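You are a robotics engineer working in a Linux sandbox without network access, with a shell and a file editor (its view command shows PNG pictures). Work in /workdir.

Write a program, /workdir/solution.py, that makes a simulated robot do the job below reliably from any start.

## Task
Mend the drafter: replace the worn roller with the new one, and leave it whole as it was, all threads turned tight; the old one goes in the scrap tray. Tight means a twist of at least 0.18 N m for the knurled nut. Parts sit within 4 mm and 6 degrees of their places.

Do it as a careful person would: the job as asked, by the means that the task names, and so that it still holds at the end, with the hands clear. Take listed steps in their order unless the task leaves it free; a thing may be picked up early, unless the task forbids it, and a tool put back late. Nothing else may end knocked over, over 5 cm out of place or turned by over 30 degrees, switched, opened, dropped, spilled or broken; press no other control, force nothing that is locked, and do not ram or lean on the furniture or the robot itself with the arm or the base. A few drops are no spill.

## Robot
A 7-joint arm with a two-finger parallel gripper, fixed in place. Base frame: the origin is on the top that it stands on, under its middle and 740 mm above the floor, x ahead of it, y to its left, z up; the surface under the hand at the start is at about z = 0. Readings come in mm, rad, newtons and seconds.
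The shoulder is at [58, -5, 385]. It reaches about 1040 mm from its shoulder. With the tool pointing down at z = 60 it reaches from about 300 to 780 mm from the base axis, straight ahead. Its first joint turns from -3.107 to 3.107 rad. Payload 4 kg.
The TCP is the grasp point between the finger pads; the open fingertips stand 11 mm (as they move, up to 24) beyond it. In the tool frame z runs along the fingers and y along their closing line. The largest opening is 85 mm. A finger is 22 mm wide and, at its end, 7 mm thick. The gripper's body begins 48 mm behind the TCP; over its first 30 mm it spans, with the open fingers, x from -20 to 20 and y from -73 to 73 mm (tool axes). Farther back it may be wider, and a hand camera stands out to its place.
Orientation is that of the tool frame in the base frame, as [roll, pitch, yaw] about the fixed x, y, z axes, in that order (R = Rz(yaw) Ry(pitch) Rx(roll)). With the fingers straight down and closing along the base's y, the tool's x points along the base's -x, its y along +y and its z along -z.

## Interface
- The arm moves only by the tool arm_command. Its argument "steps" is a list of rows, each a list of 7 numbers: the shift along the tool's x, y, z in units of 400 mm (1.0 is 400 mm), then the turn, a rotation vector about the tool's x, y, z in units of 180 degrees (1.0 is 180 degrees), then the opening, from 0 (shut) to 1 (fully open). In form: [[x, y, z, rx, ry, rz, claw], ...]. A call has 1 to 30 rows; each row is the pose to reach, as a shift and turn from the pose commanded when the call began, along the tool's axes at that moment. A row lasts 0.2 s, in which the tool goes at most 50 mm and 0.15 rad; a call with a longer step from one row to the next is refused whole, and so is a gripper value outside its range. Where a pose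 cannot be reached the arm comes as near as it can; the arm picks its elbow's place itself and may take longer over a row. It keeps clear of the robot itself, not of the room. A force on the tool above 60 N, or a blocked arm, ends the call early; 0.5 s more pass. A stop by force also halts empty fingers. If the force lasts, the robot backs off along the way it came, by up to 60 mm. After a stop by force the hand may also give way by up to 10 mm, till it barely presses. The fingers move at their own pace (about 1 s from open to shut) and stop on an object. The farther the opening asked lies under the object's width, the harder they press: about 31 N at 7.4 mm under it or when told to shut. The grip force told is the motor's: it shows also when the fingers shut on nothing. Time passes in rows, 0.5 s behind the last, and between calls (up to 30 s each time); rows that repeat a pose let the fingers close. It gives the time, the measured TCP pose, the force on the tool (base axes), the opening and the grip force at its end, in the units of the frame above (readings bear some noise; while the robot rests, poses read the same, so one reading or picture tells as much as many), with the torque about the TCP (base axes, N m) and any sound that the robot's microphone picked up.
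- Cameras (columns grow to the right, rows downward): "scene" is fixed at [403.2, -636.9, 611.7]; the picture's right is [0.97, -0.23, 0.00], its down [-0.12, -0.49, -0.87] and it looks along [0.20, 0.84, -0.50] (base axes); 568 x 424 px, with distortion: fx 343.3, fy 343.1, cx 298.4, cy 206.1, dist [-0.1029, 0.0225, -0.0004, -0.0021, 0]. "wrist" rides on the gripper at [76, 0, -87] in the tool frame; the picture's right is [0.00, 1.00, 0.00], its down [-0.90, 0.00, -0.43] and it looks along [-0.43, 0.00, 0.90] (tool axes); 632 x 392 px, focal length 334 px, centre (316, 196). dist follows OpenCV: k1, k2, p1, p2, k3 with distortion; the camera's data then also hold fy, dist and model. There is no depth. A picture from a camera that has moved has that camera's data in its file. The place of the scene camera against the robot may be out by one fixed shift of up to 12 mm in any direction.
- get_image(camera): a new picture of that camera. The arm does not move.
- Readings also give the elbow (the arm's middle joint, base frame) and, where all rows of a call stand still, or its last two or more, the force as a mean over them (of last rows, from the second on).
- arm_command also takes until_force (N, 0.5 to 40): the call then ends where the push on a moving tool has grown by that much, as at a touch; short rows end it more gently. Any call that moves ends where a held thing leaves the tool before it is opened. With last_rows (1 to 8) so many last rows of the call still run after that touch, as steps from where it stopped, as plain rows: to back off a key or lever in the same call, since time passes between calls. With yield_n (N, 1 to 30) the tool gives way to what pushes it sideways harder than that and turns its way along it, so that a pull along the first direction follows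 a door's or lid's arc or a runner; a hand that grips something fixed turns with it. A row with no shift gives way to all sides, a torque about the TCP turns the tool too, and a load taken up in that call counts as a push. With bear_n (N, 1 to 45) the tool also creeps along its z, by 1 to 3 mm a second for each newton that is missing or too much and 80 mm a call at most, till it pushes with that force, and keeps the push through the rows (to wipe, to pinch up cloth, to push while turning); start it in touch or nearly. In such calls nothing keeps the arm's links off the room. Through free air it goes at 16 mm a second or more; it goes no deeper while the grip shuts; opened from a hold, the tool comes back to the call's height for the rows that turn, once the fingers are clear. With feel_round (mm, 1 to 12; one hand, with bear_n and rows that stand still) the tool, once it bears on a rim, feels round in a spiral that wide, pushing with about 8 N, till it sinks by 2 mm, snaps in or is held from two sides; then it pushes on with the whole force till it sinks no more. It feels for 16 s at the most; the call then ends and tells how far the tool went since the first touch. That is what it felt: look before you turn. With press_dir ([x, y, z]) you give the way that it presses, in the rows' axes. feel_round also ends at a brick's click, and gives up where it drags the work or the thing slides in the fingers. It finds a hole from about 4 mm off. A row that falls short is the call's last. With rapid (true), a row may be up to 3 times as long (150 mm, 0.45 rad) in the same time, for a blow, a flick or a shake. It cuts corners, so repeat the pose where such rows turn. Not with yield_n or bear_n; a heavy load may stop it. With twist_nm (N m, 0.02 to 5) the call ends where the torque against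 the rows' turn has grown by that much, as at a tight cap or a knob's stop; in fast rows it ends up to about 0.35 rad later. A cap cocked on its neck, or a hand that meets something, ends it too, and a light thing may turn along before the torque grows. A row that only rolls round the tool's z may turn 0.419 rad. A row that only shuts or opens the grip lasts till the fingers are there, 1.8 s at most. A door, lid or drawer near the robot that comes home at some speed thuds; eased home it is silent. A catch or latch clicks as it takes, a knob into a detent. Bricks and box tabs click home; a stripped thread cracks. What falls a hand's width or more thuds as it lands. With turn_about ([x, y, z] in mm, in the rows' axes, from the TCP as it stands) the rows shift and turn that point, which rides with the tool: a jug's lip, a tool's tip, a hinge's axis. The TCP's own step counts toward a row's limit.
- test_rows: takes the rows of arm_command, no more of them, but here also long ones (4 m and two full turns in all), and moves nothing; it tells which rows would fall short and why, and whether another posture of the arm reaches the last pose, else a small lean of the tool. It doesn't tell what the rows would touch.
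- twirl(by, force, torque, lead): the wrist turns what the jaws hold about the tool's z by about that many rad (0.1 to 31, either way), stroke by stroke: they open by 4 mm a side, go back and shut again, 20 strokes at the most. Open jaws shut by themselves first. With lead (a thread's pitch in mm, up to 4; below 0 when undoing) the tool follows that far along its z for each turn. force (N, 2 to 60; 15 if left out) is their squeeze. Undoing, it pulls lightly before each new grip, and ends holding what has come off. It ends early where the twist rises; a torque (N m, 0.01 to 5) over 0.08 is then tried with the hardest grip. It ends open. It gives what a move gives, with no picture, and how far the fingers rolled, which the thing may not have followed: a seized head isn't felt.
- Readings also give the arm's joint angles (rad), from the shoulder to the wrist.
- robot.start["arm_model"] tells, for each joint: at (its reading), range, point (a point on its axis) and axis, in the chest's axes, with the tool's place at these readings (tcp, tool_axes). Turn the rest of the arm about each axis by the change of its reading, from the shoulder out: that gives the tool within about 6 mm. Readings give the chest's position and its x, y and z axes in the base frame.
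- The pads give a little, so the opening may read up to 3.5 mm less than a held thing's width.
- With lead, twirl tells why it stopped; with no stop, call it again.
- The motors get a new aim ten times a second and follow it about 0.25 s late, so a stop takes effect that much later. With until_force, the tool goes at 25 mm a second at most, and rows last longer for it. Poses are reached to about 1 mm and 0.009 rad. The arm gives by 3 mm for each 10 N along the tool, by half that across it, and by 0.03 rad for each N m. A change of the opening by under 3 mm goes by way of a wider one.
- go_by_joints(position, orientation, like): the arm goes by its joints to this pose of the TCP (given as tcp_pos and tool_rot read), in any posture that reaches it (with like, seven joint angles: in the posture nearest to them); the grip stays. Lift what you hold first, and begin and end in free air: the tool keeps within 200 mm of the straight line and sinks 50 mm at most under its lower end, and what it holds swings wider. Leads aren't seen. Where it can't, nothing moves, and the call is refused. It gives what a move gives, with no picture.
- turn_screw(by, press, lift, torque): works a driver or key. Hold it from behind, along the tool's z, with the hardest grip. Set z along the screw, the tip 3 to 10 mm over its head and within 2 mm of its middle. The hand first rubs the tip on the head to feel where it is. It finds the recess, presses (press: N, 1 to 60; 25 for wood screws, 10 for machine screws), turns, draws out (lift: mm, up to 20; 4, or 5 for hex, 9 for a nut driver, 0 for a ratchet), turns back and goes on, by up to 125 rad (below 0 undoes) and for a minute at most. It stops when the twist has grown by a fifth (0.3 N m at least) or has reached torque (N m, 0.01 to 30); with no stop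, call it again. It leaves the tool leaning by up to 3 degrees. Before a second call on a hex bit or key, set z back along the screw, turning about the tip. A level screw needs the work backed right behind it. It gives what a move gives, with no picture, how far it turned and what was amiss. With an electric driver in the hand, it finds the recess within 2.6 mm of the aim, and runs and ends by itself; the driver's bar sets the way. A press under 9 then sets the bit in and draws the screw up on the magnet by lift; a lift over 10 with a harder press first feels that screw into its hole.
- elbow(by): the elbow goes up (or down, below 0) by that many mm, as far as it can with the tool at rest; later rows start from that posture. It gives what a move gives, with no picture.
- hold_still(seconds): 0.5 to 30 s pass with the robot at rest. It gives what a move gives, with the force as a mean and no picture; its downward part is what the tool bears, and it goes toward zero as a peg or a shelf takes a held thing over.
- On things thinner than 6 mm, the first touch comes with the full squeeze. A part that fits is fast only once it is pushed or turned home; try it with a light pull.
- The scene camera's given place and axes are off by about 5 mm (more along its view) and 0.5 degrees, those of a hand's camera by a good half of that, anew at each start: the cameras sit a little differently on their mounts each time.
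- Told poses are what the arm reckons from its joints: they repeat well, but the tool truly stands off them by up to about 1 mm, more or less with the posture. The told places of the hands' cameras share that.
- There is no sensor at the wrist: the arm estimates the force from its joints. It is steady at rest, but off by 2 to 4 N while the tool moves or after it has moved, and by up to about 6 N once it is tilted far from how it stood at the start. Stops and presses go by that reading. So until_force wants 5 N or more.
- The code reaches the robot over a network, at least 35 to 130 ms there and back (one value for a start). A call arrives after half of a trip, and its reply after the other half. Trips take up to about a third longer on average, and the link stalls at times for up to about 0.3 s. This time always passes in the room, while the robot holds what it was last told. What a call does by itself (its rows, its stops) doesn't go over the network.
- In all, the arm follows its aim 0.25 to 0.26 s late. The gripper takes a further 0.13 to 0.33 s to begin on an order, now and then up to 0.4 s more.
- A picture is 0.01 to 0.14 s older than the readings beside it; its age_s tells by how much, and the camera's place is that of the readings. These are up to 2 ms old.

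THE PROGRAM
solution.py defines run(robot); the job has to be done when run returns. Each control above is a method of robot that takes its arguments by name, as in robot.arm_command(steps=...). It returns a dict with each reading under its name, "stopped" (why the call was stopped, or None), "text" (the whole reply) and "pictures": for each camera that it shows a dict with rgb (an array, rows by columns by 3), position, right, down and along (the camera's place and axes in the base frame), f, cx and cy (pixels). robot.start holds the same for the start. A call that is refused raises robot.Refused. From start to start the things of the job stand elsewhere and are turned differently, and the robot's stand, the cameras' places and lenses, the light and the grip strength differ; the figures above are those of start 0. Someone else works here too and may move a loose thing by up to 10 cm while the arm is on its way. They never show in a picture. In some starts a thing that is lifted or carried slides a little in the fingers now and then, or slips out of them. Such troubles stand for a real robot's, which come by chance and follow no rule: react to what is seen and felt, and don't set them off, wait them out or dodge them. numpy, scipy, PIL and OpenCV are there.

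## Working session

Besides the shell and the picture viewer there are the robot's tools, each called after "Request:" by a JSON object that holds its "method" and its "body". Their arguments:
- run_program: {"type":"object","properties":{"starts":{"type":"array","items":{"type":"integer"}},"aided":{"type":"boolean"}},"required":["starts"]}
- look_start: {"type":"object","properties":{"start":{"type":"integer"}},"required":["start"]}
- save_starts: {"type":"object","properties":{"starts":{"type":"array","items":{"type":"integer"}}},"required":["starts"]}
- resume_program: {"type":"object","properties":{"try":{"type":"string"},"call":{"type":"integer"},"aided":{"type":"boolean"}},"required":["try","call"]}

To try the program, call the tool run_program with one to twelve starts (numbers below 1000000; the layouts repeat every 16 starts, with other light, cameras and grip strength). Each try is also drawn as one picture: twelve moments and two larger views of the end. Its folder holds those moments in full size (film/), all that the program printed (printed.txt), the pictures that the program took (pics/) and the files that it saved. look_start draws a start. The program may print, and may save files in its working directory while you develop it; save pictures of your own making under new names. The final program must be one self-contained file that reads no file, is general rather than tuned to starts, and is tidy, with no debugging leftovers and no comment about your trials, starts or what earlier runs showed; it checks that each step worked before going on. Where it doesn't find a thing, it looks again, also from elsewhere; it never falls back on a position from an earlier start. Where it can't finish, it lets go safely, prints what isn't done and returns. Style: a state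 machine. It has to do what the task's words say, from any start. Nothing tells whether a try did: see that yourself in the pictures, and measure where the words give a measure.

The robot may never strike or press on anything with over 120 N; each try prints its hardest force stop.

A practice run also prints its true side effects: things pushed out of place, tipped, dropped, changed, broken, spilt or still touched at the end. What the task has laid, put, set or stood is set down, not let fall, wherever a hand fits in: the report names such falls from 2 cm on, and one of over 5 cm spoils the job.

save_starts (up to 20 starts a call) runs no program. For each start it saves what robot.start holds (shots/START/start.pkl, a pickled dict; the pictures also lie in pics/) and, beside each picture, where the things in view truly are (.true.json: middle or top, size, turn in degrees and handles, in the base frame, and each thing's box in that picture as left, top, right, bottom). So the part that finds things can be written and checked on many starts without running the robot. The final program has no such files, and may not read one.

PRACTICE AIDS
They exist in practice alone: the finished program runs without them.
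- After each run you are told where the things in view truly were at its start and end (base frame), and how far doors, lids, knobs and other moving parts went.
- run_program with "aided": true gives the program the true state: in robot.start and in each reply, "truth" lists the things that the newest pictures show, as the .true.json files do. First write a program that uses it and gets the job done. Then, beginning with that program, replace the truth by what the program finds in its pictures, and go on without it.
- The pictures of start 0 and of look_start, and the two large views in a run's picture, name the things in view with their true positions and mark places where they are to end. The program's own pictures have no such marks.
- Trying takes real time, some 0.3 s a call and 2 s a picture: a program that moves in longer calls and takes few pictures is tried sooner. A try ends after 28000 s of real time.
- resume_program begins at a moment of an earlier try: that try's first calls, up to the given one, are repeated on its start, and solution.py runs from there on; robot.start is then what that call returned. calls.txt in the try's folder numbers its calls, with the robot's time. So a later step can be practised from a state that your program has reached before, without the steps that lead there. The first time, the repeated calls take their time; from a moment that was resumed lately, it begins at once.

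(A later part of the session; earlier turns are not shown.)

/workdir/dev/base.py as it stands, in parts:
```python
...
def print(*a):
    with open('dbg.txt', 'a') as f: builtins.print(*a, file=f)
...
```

Request:
{"method": "resume_program", "body": {"try": "runs/009_start0", "call": 265, "aided": true}}

```text
start 0: the program ran to its end; ended at 863 s after 22 calls; force stops 0; side effects: draft nut is still touched; picture: runs/010_start0/film.png
truly, at the start (base frame, mm): drafter stand middle [533.0, 159.0, 49.0], turned 48.0 degrees; roller middle [499.0, 122.0, 62.0], turned 48.0 degrees; roller middle [149.0, 231.0, 14.0], turned -13.0 degrees; roller middle [566.0, 196.0, 62.0], turned 48.0 degrees; weighting arm middle [533.0, 159.0, 80.0], turned 48.0 degrees; knurled nut middle [470.0, 89.0, 98.0], turned 48.0 degrees; knurled nut middle [596.0, 229.0, 98.0], turned 48.0 degrees; worn roller middle [533.0, 159.0, 62.0], turned 48.0 degrees; draft scrap top [766.0, 129.0, 4.0], turned -8.0 degrees; spare roller board middle [282.0, 145.0, 17.0], turned 9.0 degrees; drafter leaflet middle [527.0, 444.0, 133.0], turned -2.0 degrees
truly, at the end (base frame, mm): drafter stand middle [532.0, 159.0, 49.0], turned 48.0 degrees; roller middle [498.0, 122.0, 62.0], turned 48.0 degrees; roller middle [532.0, 159.0, 62.0], turned -132.0 degrees; roller middle [566.0, 196.0, 62.0], turned 48.0 degrees; weighting arm middle [532.0, 159.0, 80.0], turned 48.0 degrees; knurled nut middle [469.0, 89.0, 98.0], turned -33.0 degrees; knurled nut middle [500.0, -30.0, 8.0], turned -8.0 degrees; worn roller middle [766.0, 127.0, 18.0], turned -8.0 degrees; draft scrap top [766.0, 129.0, 4.0], turned -8.0 degrees; spare roller board middle [282.0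, 145.0, 17.0], turned 9.0 degrees; scrap tray middle [766.0, 129.0, 16.0], turned -8.0 degrees; drafter leaflet middle [527.0, 444.0, 133.0], turned -2.0 degrees
```

```bash
cd /workdir; d=$(ls -d runs/* | tail -1); echo $d; cut -c1-325 $d/dbg.txt | grep -v "596.0, 229\|500.0, -30"; tail -1 $d/calls.txt
```

```text
runs/010_start0
go 691.0 [470.3, 89.3, 132.4] [-0.004  0.01 ] 0.836 F [-0.6, -0.6, -0.6] M -0.25 w 29.1 30.9 q7 0.517  
   T knurled nut [470.0, 90.0, 115.0] 38.0 1
go 693.1 [468.7, 88.8, 121.1] [-0.001  0.007] 0.838 F [-3.5, -0.4, 0.8] M 0.02 w 29.1 30.8 q7 0.515 stopped in row 7: the force on the tool changed by as much as was asked; the commanded pose now lies on the row's line, as far along as the tool got 
   T knurled nut [469.0, 89.0, 104.0] 36.0 0
twirl{'by': 31, 'force': 20, 'lead': 1.25, 'torque': 0.35} 758.2 [468.9, 89.2, 117.1] [ 0.011 -0.009] 2.757 F [-0.5, -0.7, 1.1] M -0.02 w 44.0 0.0 q7 -2.84  
     {'mean force': [-0.48, -0.69, 1.07], 'fingers rolled': 16.93, 'strokes': 6}
   T drafter stand [532.0, 159.0, 49.0] 48.0 0
   T knurled nut [469.0, 89.0, 101.0] 143.0 0
twirl{'by': 31, 'force': 20, 'lead': 1.25, 'torque': 0.35} 818.8 [469.0, 89.0, 114.8] [0.    0.006] 2.756 F [0.2, 0.3, 1.0] M 0.07 w 44.0 0.0 q7 -2.833  
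     {'mean force': [0.2, 0.22, 0.86], 'fingers rolled': 12.566, 'strokes': 5}
   T drafter stand [532.0, 159.0, 49.0] 48.0 0
   T knurled nut [469.0, 89.0, 99.0] 143.0 0
twirl{'by': 31, 'force': 20, 'lead': 1.25, 'torque': 0.35} 845.7 [468.7, 88.9, 114.4] [-0.004  0.007] -2.404 F [-1.2, 0.0, 0.6] M 0.0 w 44.0 0.0 q7 -1.906 the twist at the wrist rose to the torque asked for 
     {'mean force': [-1.11, 0.08, 0.63], 'fingers rolled': 2.496, 'strokes': 3}
   T drafter stand [532.0, 159.0, 49.0] 48.0 0
   T knurled nut [469.0, 89.0, 98.0] -31.0 0
go 850.4 [468.6, 88.8, 115.4] [0.001 0.005] 0.428 F [-1.3, -0.6, -0.5] M 0.1 w 45.1 0.1 q7 0.093  
go 853.1 [468.9, 89.3, 116.3] [-0.001  0.003] 1.843 F [-1.1, -1.1, 0.8] M -0.05 w 45.1 0.0 q7 1.075  
go 855.1 [468.8, 89.3, 116.1] [0.002 0.004] 1.84 F [-0.7, 0.1, 0.8] M -0.31 w 28.8 30.9 q7 1.073  
roll 855.9 [468.8, 89.4, 116.0] [0.    0.004] 1.822 F [-1.4, -0.2, 0.7] M 0.22 w 28.8 30.9 q7 1.059  
[-0.18, -0.11, 0.22]
roll 857.5 [468.8, 89.5, 115.8] [0.001 0.004] 1.791 F [-1.4, 0.0, -1.7] M 0.23 w 29.1 30.6 q7 1.037  
[-0.06, -0.45, 0.23]
roll 858.3 [468.6, 89.4, 115.5] [0.    0.004] 1.77 F [-0.7, 0.0, -2.1] M 0.38 w 29.1 30.5 q7 1.021  
[-0.12, -0.27, 0.38]
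roll 859.1 [468.6, 89.5, 115.4] [0.001 0.004] 1.737 F [-0.5, 0.0, -1.6] M 0.42 w 29.1 30.9 q7 0.997  
[-0.37, -0.06, 0.42]
roll 860.0 [468.6, 89.6, 115.4] [-0.001  0.004] 1.709 F [-0.9, -0.1, -2.7] M 0.41 w 29.1 31.0 q7 0.976  
[-0.21, -0.18, 0.41]
roll 860.9 [468.6, 89.6, 115.2] [-0.     0.003] 1.672 F [-0.7, 0.3, -2.9] M 0.43 w 29.7 31.2 q7 0.949  
[-0.15, -0.13, 0.43]
roll 861.7 [468.6, 89.5, 115.1] [0.    0.003] 1.644 F [-0.1, -0.2, -4.9] M 0.47 w 29.7 30.6 q7 0.93  
[-0.09, -0.06, 0.47]
roll 862.5 [468.6, 89.6, 115.0] [-0.     0.005] 1.615 F [0.3, 0.3, -5.8] M 0.52 w 29.7 30.4 q7 0.909  
[-0.13, -0.1, 0.52]
   T drafter stand [532.0, 159.0, 49.0] 48.0 0
   T knurled nut [469.0, 89.0, 98.0] -33.0 0
287 862.6 s get_image
```

```bash
cd /workdir; cat > dev/data.py <<'EOF'
import pickle,glob,numpy as np,cv2
def load(run): return pickle.load(open(glob.glob(f'/workdir/runs/{run}*/log.pkl')[0],'rb'))
def save(name,rgb): cv2.imwrite('/workdir/pics/'+name,np.ascontiguousarray(rgb[:,:,::-1]))
def grid(ims,cols):
    h=max(i.shape[0] for i in ims); w=max(i.shape[1] for i in ims)
    M=np.zeros((h*((len(ims)+cols-1)//cols),w*cols,3),np.uint8)
    for k,i in enumerate(ims):
        if i.ndim==2: i=np.dstack([i]*3)
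        M[k//cols*h:k//cols*h+i.shape[0],k%cols*w:k%cols*w+i.shape[1]]=i
    return M
EOF
python3 -c "
import sys; sys.path.insert(0,'dev')
from data import *
ims=[]
for r in ['007_start2','007_start10','007_start13']:
    L=load(r); print([e['tag'] for e in L])
    ims+=[L[k]['pic']['rgb'] for k in (0,1,3)]
save('a.png',grid(ims,3))
L=load('008'); M=load('009'); K=load('007_start10'); J=load('007_start13')
z=lambda im,x,y: cv2.resize(im[y:y+130,x:x+158],None,fx=4,fy=4,interpolation=cv2.INTER_CUBIC)
save('b.png',grid([z(L[-3]['pic']['rgb'],250,30),z(L[-3]['pic']['rgb'],250,130),z(M[-7]['pic']['rgb'],250,205),z(K[7]['pic']['rgb'],240,205),z(J[7]['pic']['rgb'],240,205),z(M[4]['pic']['rgb'],250,0)],3))
"
```

```text
['survey', 'survey', 'cal', 'cal', 'cal', 'cal', 'prenut', 'atnut', None, None]
['survey', 'survey', 'cal', 'cal', 'cal', 'cal', 'prenut', 'atnut', None, None]
['survey', 'survey', 'cal', 'cal', 'cal', 'cal', 'prenut', 'atnut', None, None]
```

View /workdir/pics/a.png

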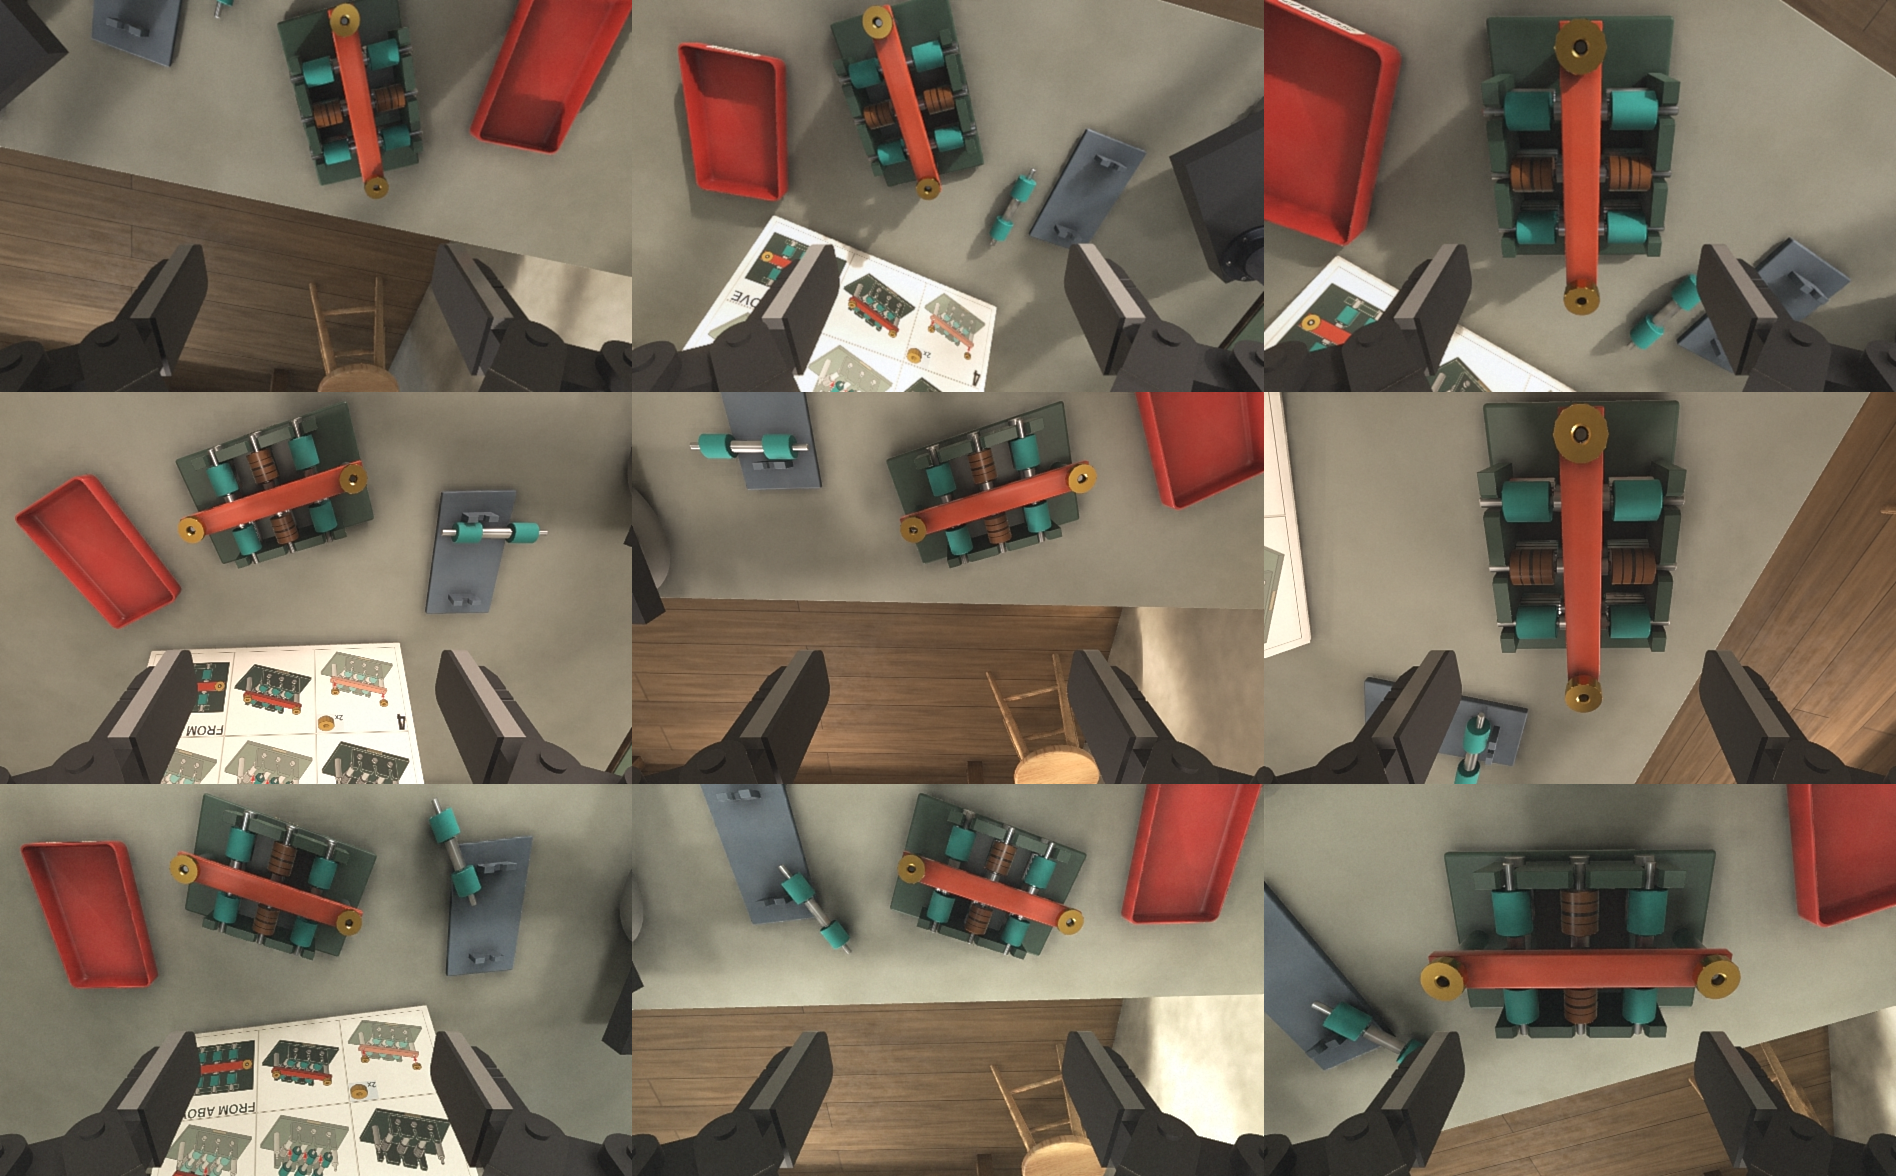

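View /workdir/pics/b.png

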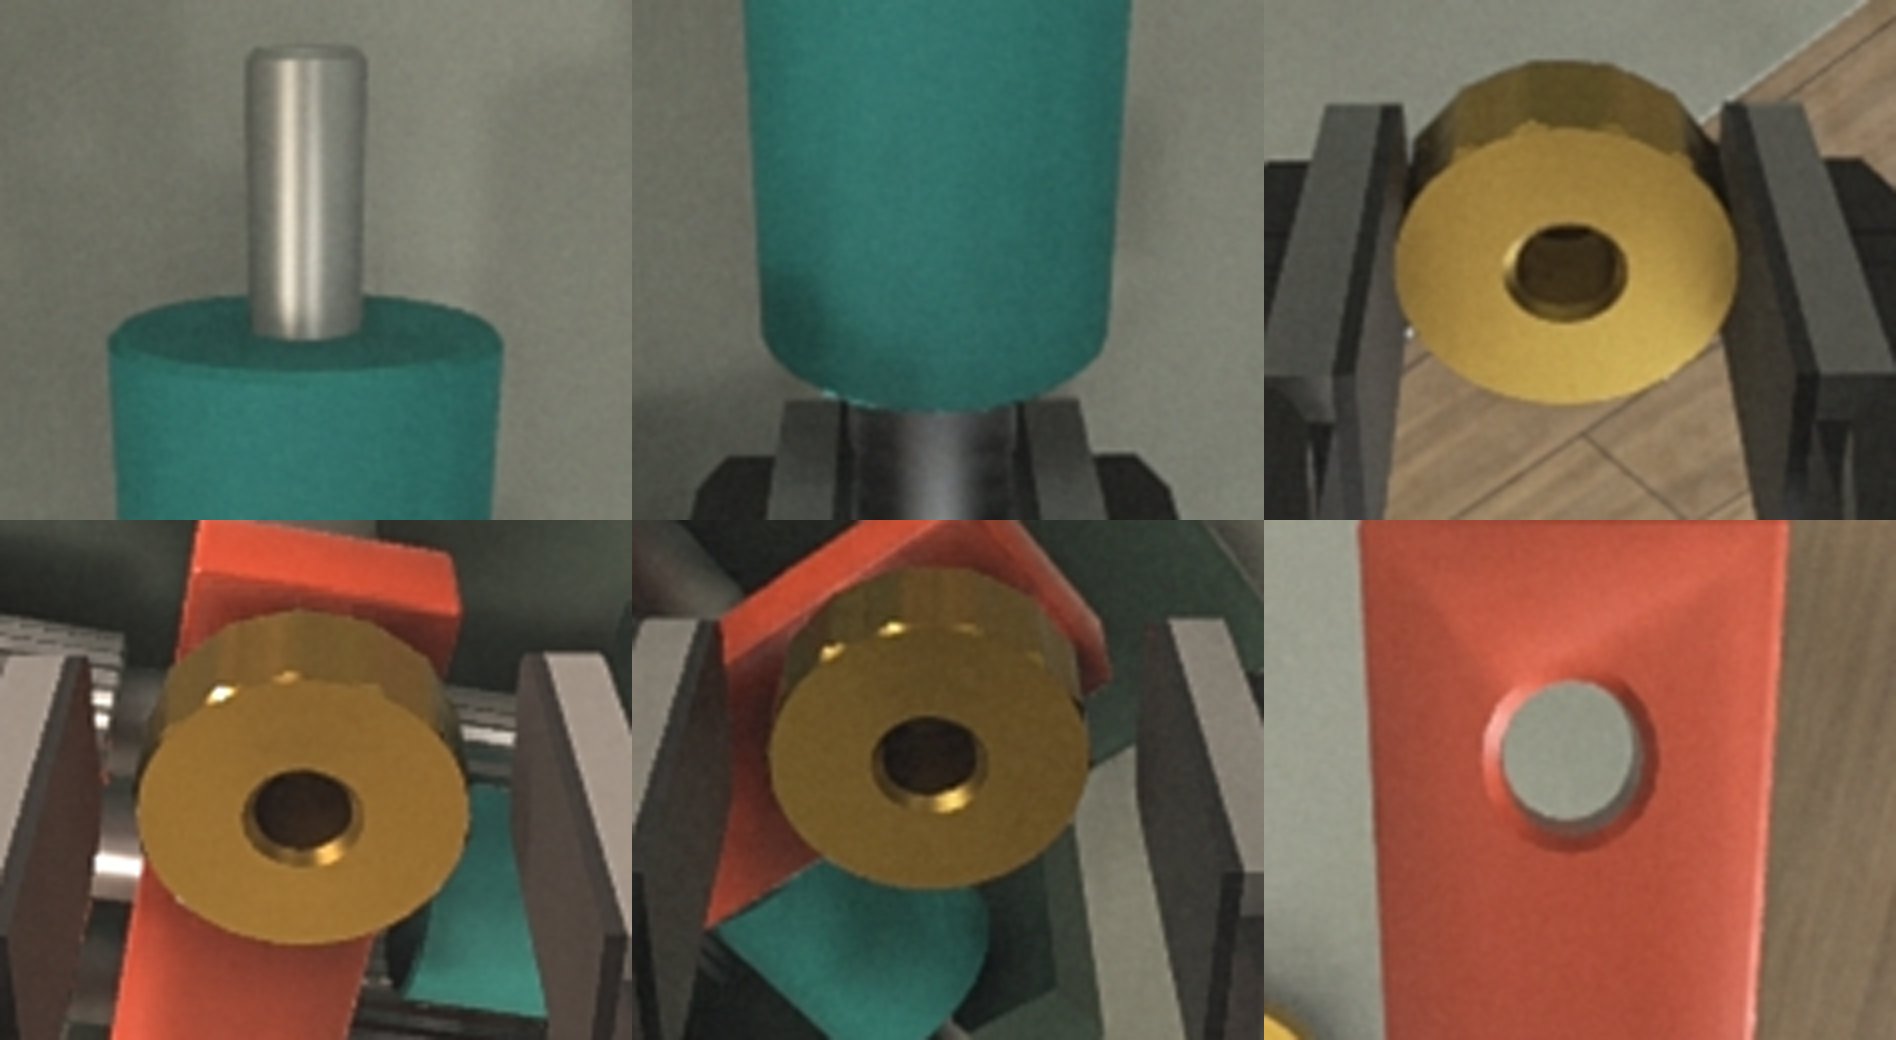

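Request:
{"method": "save_starts", "body": {"starts": [16,17,18,19,20,21,22,23,24,25,26,27,28,29,30,31,32,33,34,35]}}

```text
shots/16: start.pkl, pics/000_scene.true.json, pics/000_wrist.true.json
shots/17: start.pkl, pics/000_scene.true.json, pics/000_wrist.true.json
shots/18: start.pkl, pics/000_scene.true.json, pics/000_wrist.true.json
shots/19: start.pkl, pics/000_scene.true.json, pics/000_wrist.true.json
shots/20: start.pkl, pics/000_scene.true.json, pics/000_wrist.true.json
shots/21: start.pkl, pics/000_scene.true.json, pics/000_wrist.true.json
shots/22: start.pkl, pics/000_scene.true.json, pics/000_wrist.true.json
shots/23: start.pkl, pics/000_scene.true.json, pics/000_wrist.true.json
shots/24: start.pkl, pics/000_scene.true.json, pics/000_wrist.true.json
shots/25: start.pkl, pics/000_scene.true.json, pics/000_wrist.true.json
shots/26: start.pkl, pics/000_scene.true.json, pics/000_wrist.true.json
shots/27: start.pkl, pics/000_scene.true.json, pics/000_wrist.true.json
shots/28: start.pkl, pics/000_scene.true.json, pics/000_wrist.true.json
shots/29: start.pkl, pics/000_scene.true.json, pics/000_wrist.true.json
shots/30: start.pkl, pics/000_scene.true.json, pics/000_wrist.true.json
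shots/31: start.pkl, pics/000_scene.true.json, pics/000_wrist.true.json
shots/32: start.pkl, pics/000_scene.true.json, pics/000_wrist.true.json
shots/33: start.pkl, pics/000_scene.true.json, pics/000_wrist.true.json
shots/34: start.pkl, pics/000_scene.true.json, pics/000_wrist.true.json
shots/35: start.pkl, pics/000_scene.true.json, pics/000_wrist.true.json
```

Request:
{"method": "save_starts", "body": {"starts": [36,37,38,39,40,41,42,43,44,45,46,47,48,49,50,51,52,53,54,55]}}

```text
shots/36: start.pkl, pics/000_scene.true.json, pics/000_wrist.true.json
shots/37: start.pkl, pics/000_scene.true.json, pics/000_wrist.true.json
shots/38: start.pkl, pics/000_scene.true.json, pics/000_wrist.true.json
shots/39: start.pkl, pics/000_scene.true.json, pics/000_wrist.true.json
shots/40: start.pkl, pics/000_scene.true.json, pics/000_wrist.true.json
shots/41: start.pkl, pics/000_scene.true.json, pics/000_wrist.true.json
shots/42: start.pkl, pics/000_scene.true.json, pics/000_wrist.true.json
shots/43: start.pkl, pics/000_scene.true.json, pics/000_wrist.true.json
shots/44: start.pkl, pics/000_scene.true.json, pics/000_wrist.true.json
shots/45: start.pkl, pics/000_scene.true.json, pics/000_wrist.true.json
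shots/46: start.pkl, pics/000_scene.true.json, pics/000_wrist.true.json
shots/47: start.pkl, pics/000_scene.true.json, pics/000_wrist.true.json
shots/48: start.pkl, pics/000_scene.true.json, pics/000_wrist.true.json
shots/49: start.pkl, pics/000_scene.true.json, pics/000_wrist.true.json
shots/50: start.pkl, pics/000_scene.true.json, pics/000_wrist.true.json
shots/51: start.pkl, pics/000_scene.true.json, pics/000_wrist.true.json
shots/52: start.pkl, pics/000_scene.true.json, pics/000_wrist.true.json
shots/53: start.pkl, pics/000_scene.true.json, pics/000_wrist.true.json
shots/54: start.pkl, pics/000_scene.true.json, pics/000_wrist.true.json
shots/55: start.pkl, pics/000_scene.true.json, pics/000_wrist.true.json
```

```bash
cd /workdir; cat >> dev/data.py <<'EOF'
import json
def shot(i):
    s=pickle.load(open(f'/workdir/shots/{i}/start.pkl','rb')); T={}
    for c in ['scene','wrist']:
        for t in json.load(open(f'/workdir/shots/{i}/pics/000_{c}.true.json'))['things']:
            T[(t['name'],tuple(t.get('centre',t.get('top'))))]=t
    return s,list(T.values())
def thing(T,name,loose=False):
    for t in T:
        if t['name']==name and (not loose or t['centre'][2]<50): return t
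EOF
python3 -c "
import sys; sys.path.insert(0,'dev')
from data import *
ims=[]
for i in range(16,56):
    s,T=shot(i); ims.append(cv2.resize(s['pictures']['wrist']['rgb'],None,fx=.5,fy=.5,interpolation=cv2.INTER_AREA))
    if i in (16,32,48,17,33,49): print(i,thing(T,'drafter stand')['centre'],thing(T,'roller',1)['centre'],s['tcp_pos'],s['pictures']['scene']['position'],s['pictures']['wrist']['f'])
save('a.png',grid(ims,6))
"
```

```text
16 [533.0, 159.0, 49.0] [149.0, 231.0, 14.0] [349.4, 330.7, 333.1] [ 400.8 -635.8  613.3] 334.4
17 [464.0, -47.0, 49.0] [171.0, -248.0, 14.0] [255.3, -336.0, 361.7] [ 403.5 -644.5  765.3] 334.4
32 [533.0, 159.0, 49.0] [149.0, 231.0, 14.0] [303.7, 317.8, 329.1] [ 227.2 -637.6  613.5] 334.4
33 [464.0, -47.0, 49.0] [171.0, -248.0, 14.0] [317.6, -356.6, 341.5] [ 402.  -642.5  606.1] 334.4
48 [533.0, 159.0, 49.0] [149.0, 231.0, 14.0] [520.6, -115.5, 345.3] [ 216.6 -637.   611.7] 334.4
49 [464.0, -47.0, 49.0] [171.0, -248.0, 14.0] [517.3, 324.1, 285.3] [ 397.3 -488.9  609. ] 334.4
```

View /workdir/pics/a.png

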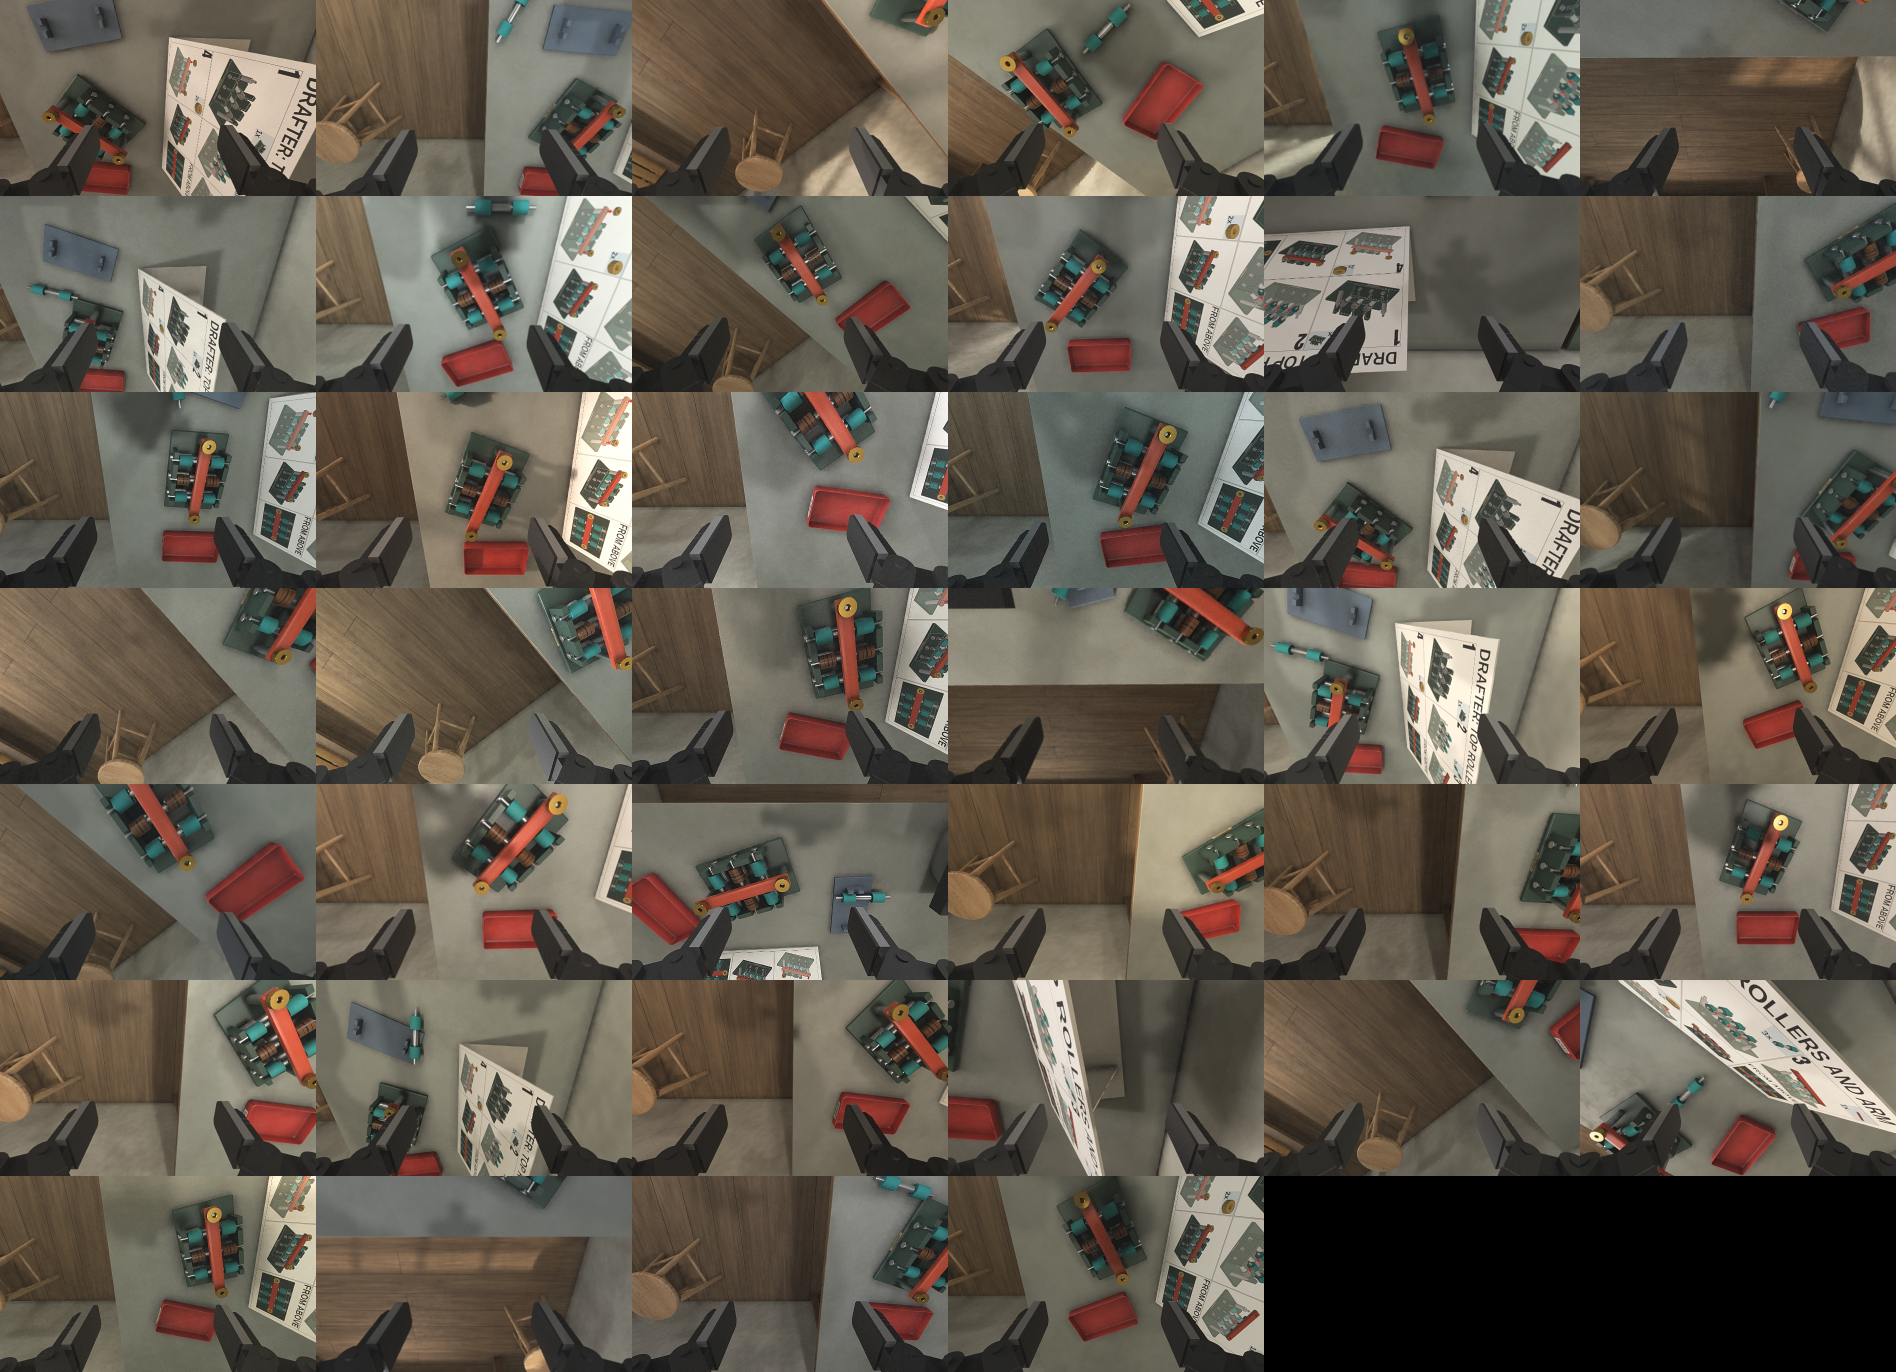

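```bash
cd /workdir; cat > dev/colours.py <<'EOF'
import sys; sys.path.insert(0,'dev')
from data import *
def proj(p,P):
    X=(np.atleast_2d(P)-p['position'])@np.array([p['right'],p['down'],p['along']]).T
    x=X[:,:2]/X[:,2:]
    if p.get('dist') is not None:
        k1,k2,p1,p2,k3=p['dist']; r2=(x**2).sum(1,keepdims=True); x=x*(1+k1*r2+k2*r2**2)
    return x*p['f']+[p['cx'],p['cy']]
def chroma(im):
    L=np.log(cv2.GaussianBlur(im.astype(np.float32),(0,0),0.8)+4)
    return np.dstack([L[...,0]-L[...,1],L[...,2]-L[...,1],L.mean(2)])
res={}
for i in range(56):
  s,T=shot(i); st=thing(T,'drafter stand'); c=np.array(st['centre'])*[1,1,0]; y=np.radians(st['yaw']); u=np.array([np.cos(y),np.sin(y),0]); v=np.array([-u[1],u[0],0]); Z=np.array([0,0,1])
  for cam in ('wrist',):
    p=s['pictures'][cam]; C=chroma(p['rgb'])
    pts=dict(bar=[c+u*k+Z*90 for k in (-50,-20,20,50)],teal=[c+u*a+v*b+Z*72 for a in (-50,50) for b in (-40,40)],brown=[c+v*b+Z*72 for b in (-44,-32,32,44)],
      gold=[c+u*a+d*9+Z*106 for a in (-94,94) for d in (u,-u,v,-v)],tray=[np.array(thing(T,'draft scrap')['top'])+d*20 for d in (u,-u,v,-v)],
      table=[c+u*a+v*b for a in(-60,0,60) for b in (-120,120)]+[c+u*a for a in (-150,150)],green=[c+u*a+v*b+Z*8 for a in (-98,98) for b in (-50,50)])
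    b=thing(T,'spare roller board')
    if b: pts['board']=[np.array(b['centre'])*[1,1,.5]+d*20 for d in (u,-u,v,-v)]
    med={}
    for k,P in pts.items():
        q=proj(p,np.array(P)).round().astype(int); ok=(q[:,0]>3)&(q[:,0]<628)&(q[:,1]>3)&((q[:,1]<235)|((abs(q[:,0]-316)<90)&(q[:,1]<388)))
        if ok.sum()>=3: med[k]=np.median(C[q[ok,1],q[ok,0]],0)
    w=(p['rgb'][:235].astype(float)); Cc=C[:235].reshape(-1,3); fl=Cc[(Cc[:,0]-Cc[:,1])>0.45]
    if 'table' in med:
        if len(fl)>25000: med['floor']=np.median(fl,0)
        for k in med: res.setdefault(k,[]).append(med[k]-(med['table'] if k!='table' else 0))
np.set_printoptions(precision=2,suppress=True)
for k,v in res.items():
    v=np.array(v); print(k,len(v),*[np.percentile(v[:,j],[0,10,50,90,100]) for j in range(3)])
EOF
python3 dev/colours.py
```

```text
bar 34 [0.66 0.69 0.76 0.82 0.85] [-0.24 -0.2  -0.16 -0.11 -0.09] [-0.61 -0.38 -0.22 -0.06  0.11]
teal 33 [-0.83 -0.77 -0.74 -0.7  -0.65] [0.03 0.04 0.04 0.05 0.06] [-0.57 -0.41 -0.26 -0.14  0.02]
brown 33 [0.18 0.23 0.3  0.33 0.37] [-0.27 -0.2  -0.15 -0.06 -0.03] [-0.81 -0.76 -0.58 -0.34 -0.17]
gold 40 [0.05 0.18 0.23 0.24 0.28] [-0.63 -0.61 -0.54 -0.45 -0.17] [-0.84 -0.56 -0.18  0.12  0.23]
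tray 18 [0.83 0.84 0.87 0.93 0.96] [-0.03 -0.02 -0.01  0.    0.04] [-0.62 -0.57 -0.39 -0.32 -0.14]
table 52 [-0.09 -0.03  0.02  0.07  0.1 ] [-0.18 -0.15 -0.11 -0.06 -0.03] [4.52 4.58 4.77 5.03 5.12]
green 36 [-0.43 -0.22 -0.13 -0.1   0.15] [-0.06 -0.04 -0.01  0.01  0.04] [-1.06 -0.71 -0.5  -0.38 -0.08]
board 10 [-0.1  -0.1  -0.09 -0.09 -0.09] [0.15 0.16 0.16 0.17 0.17] [-0.52 -0.47 -0.24 -0.16 -0.11]
floor 15 [0.16 0.16 0.18 0.2  0.6 ] [-0.16 -0.16 -0.15 -0.12 -0.11] [-0.82 -0.73 -0.5  -0.38 -0.09]
```

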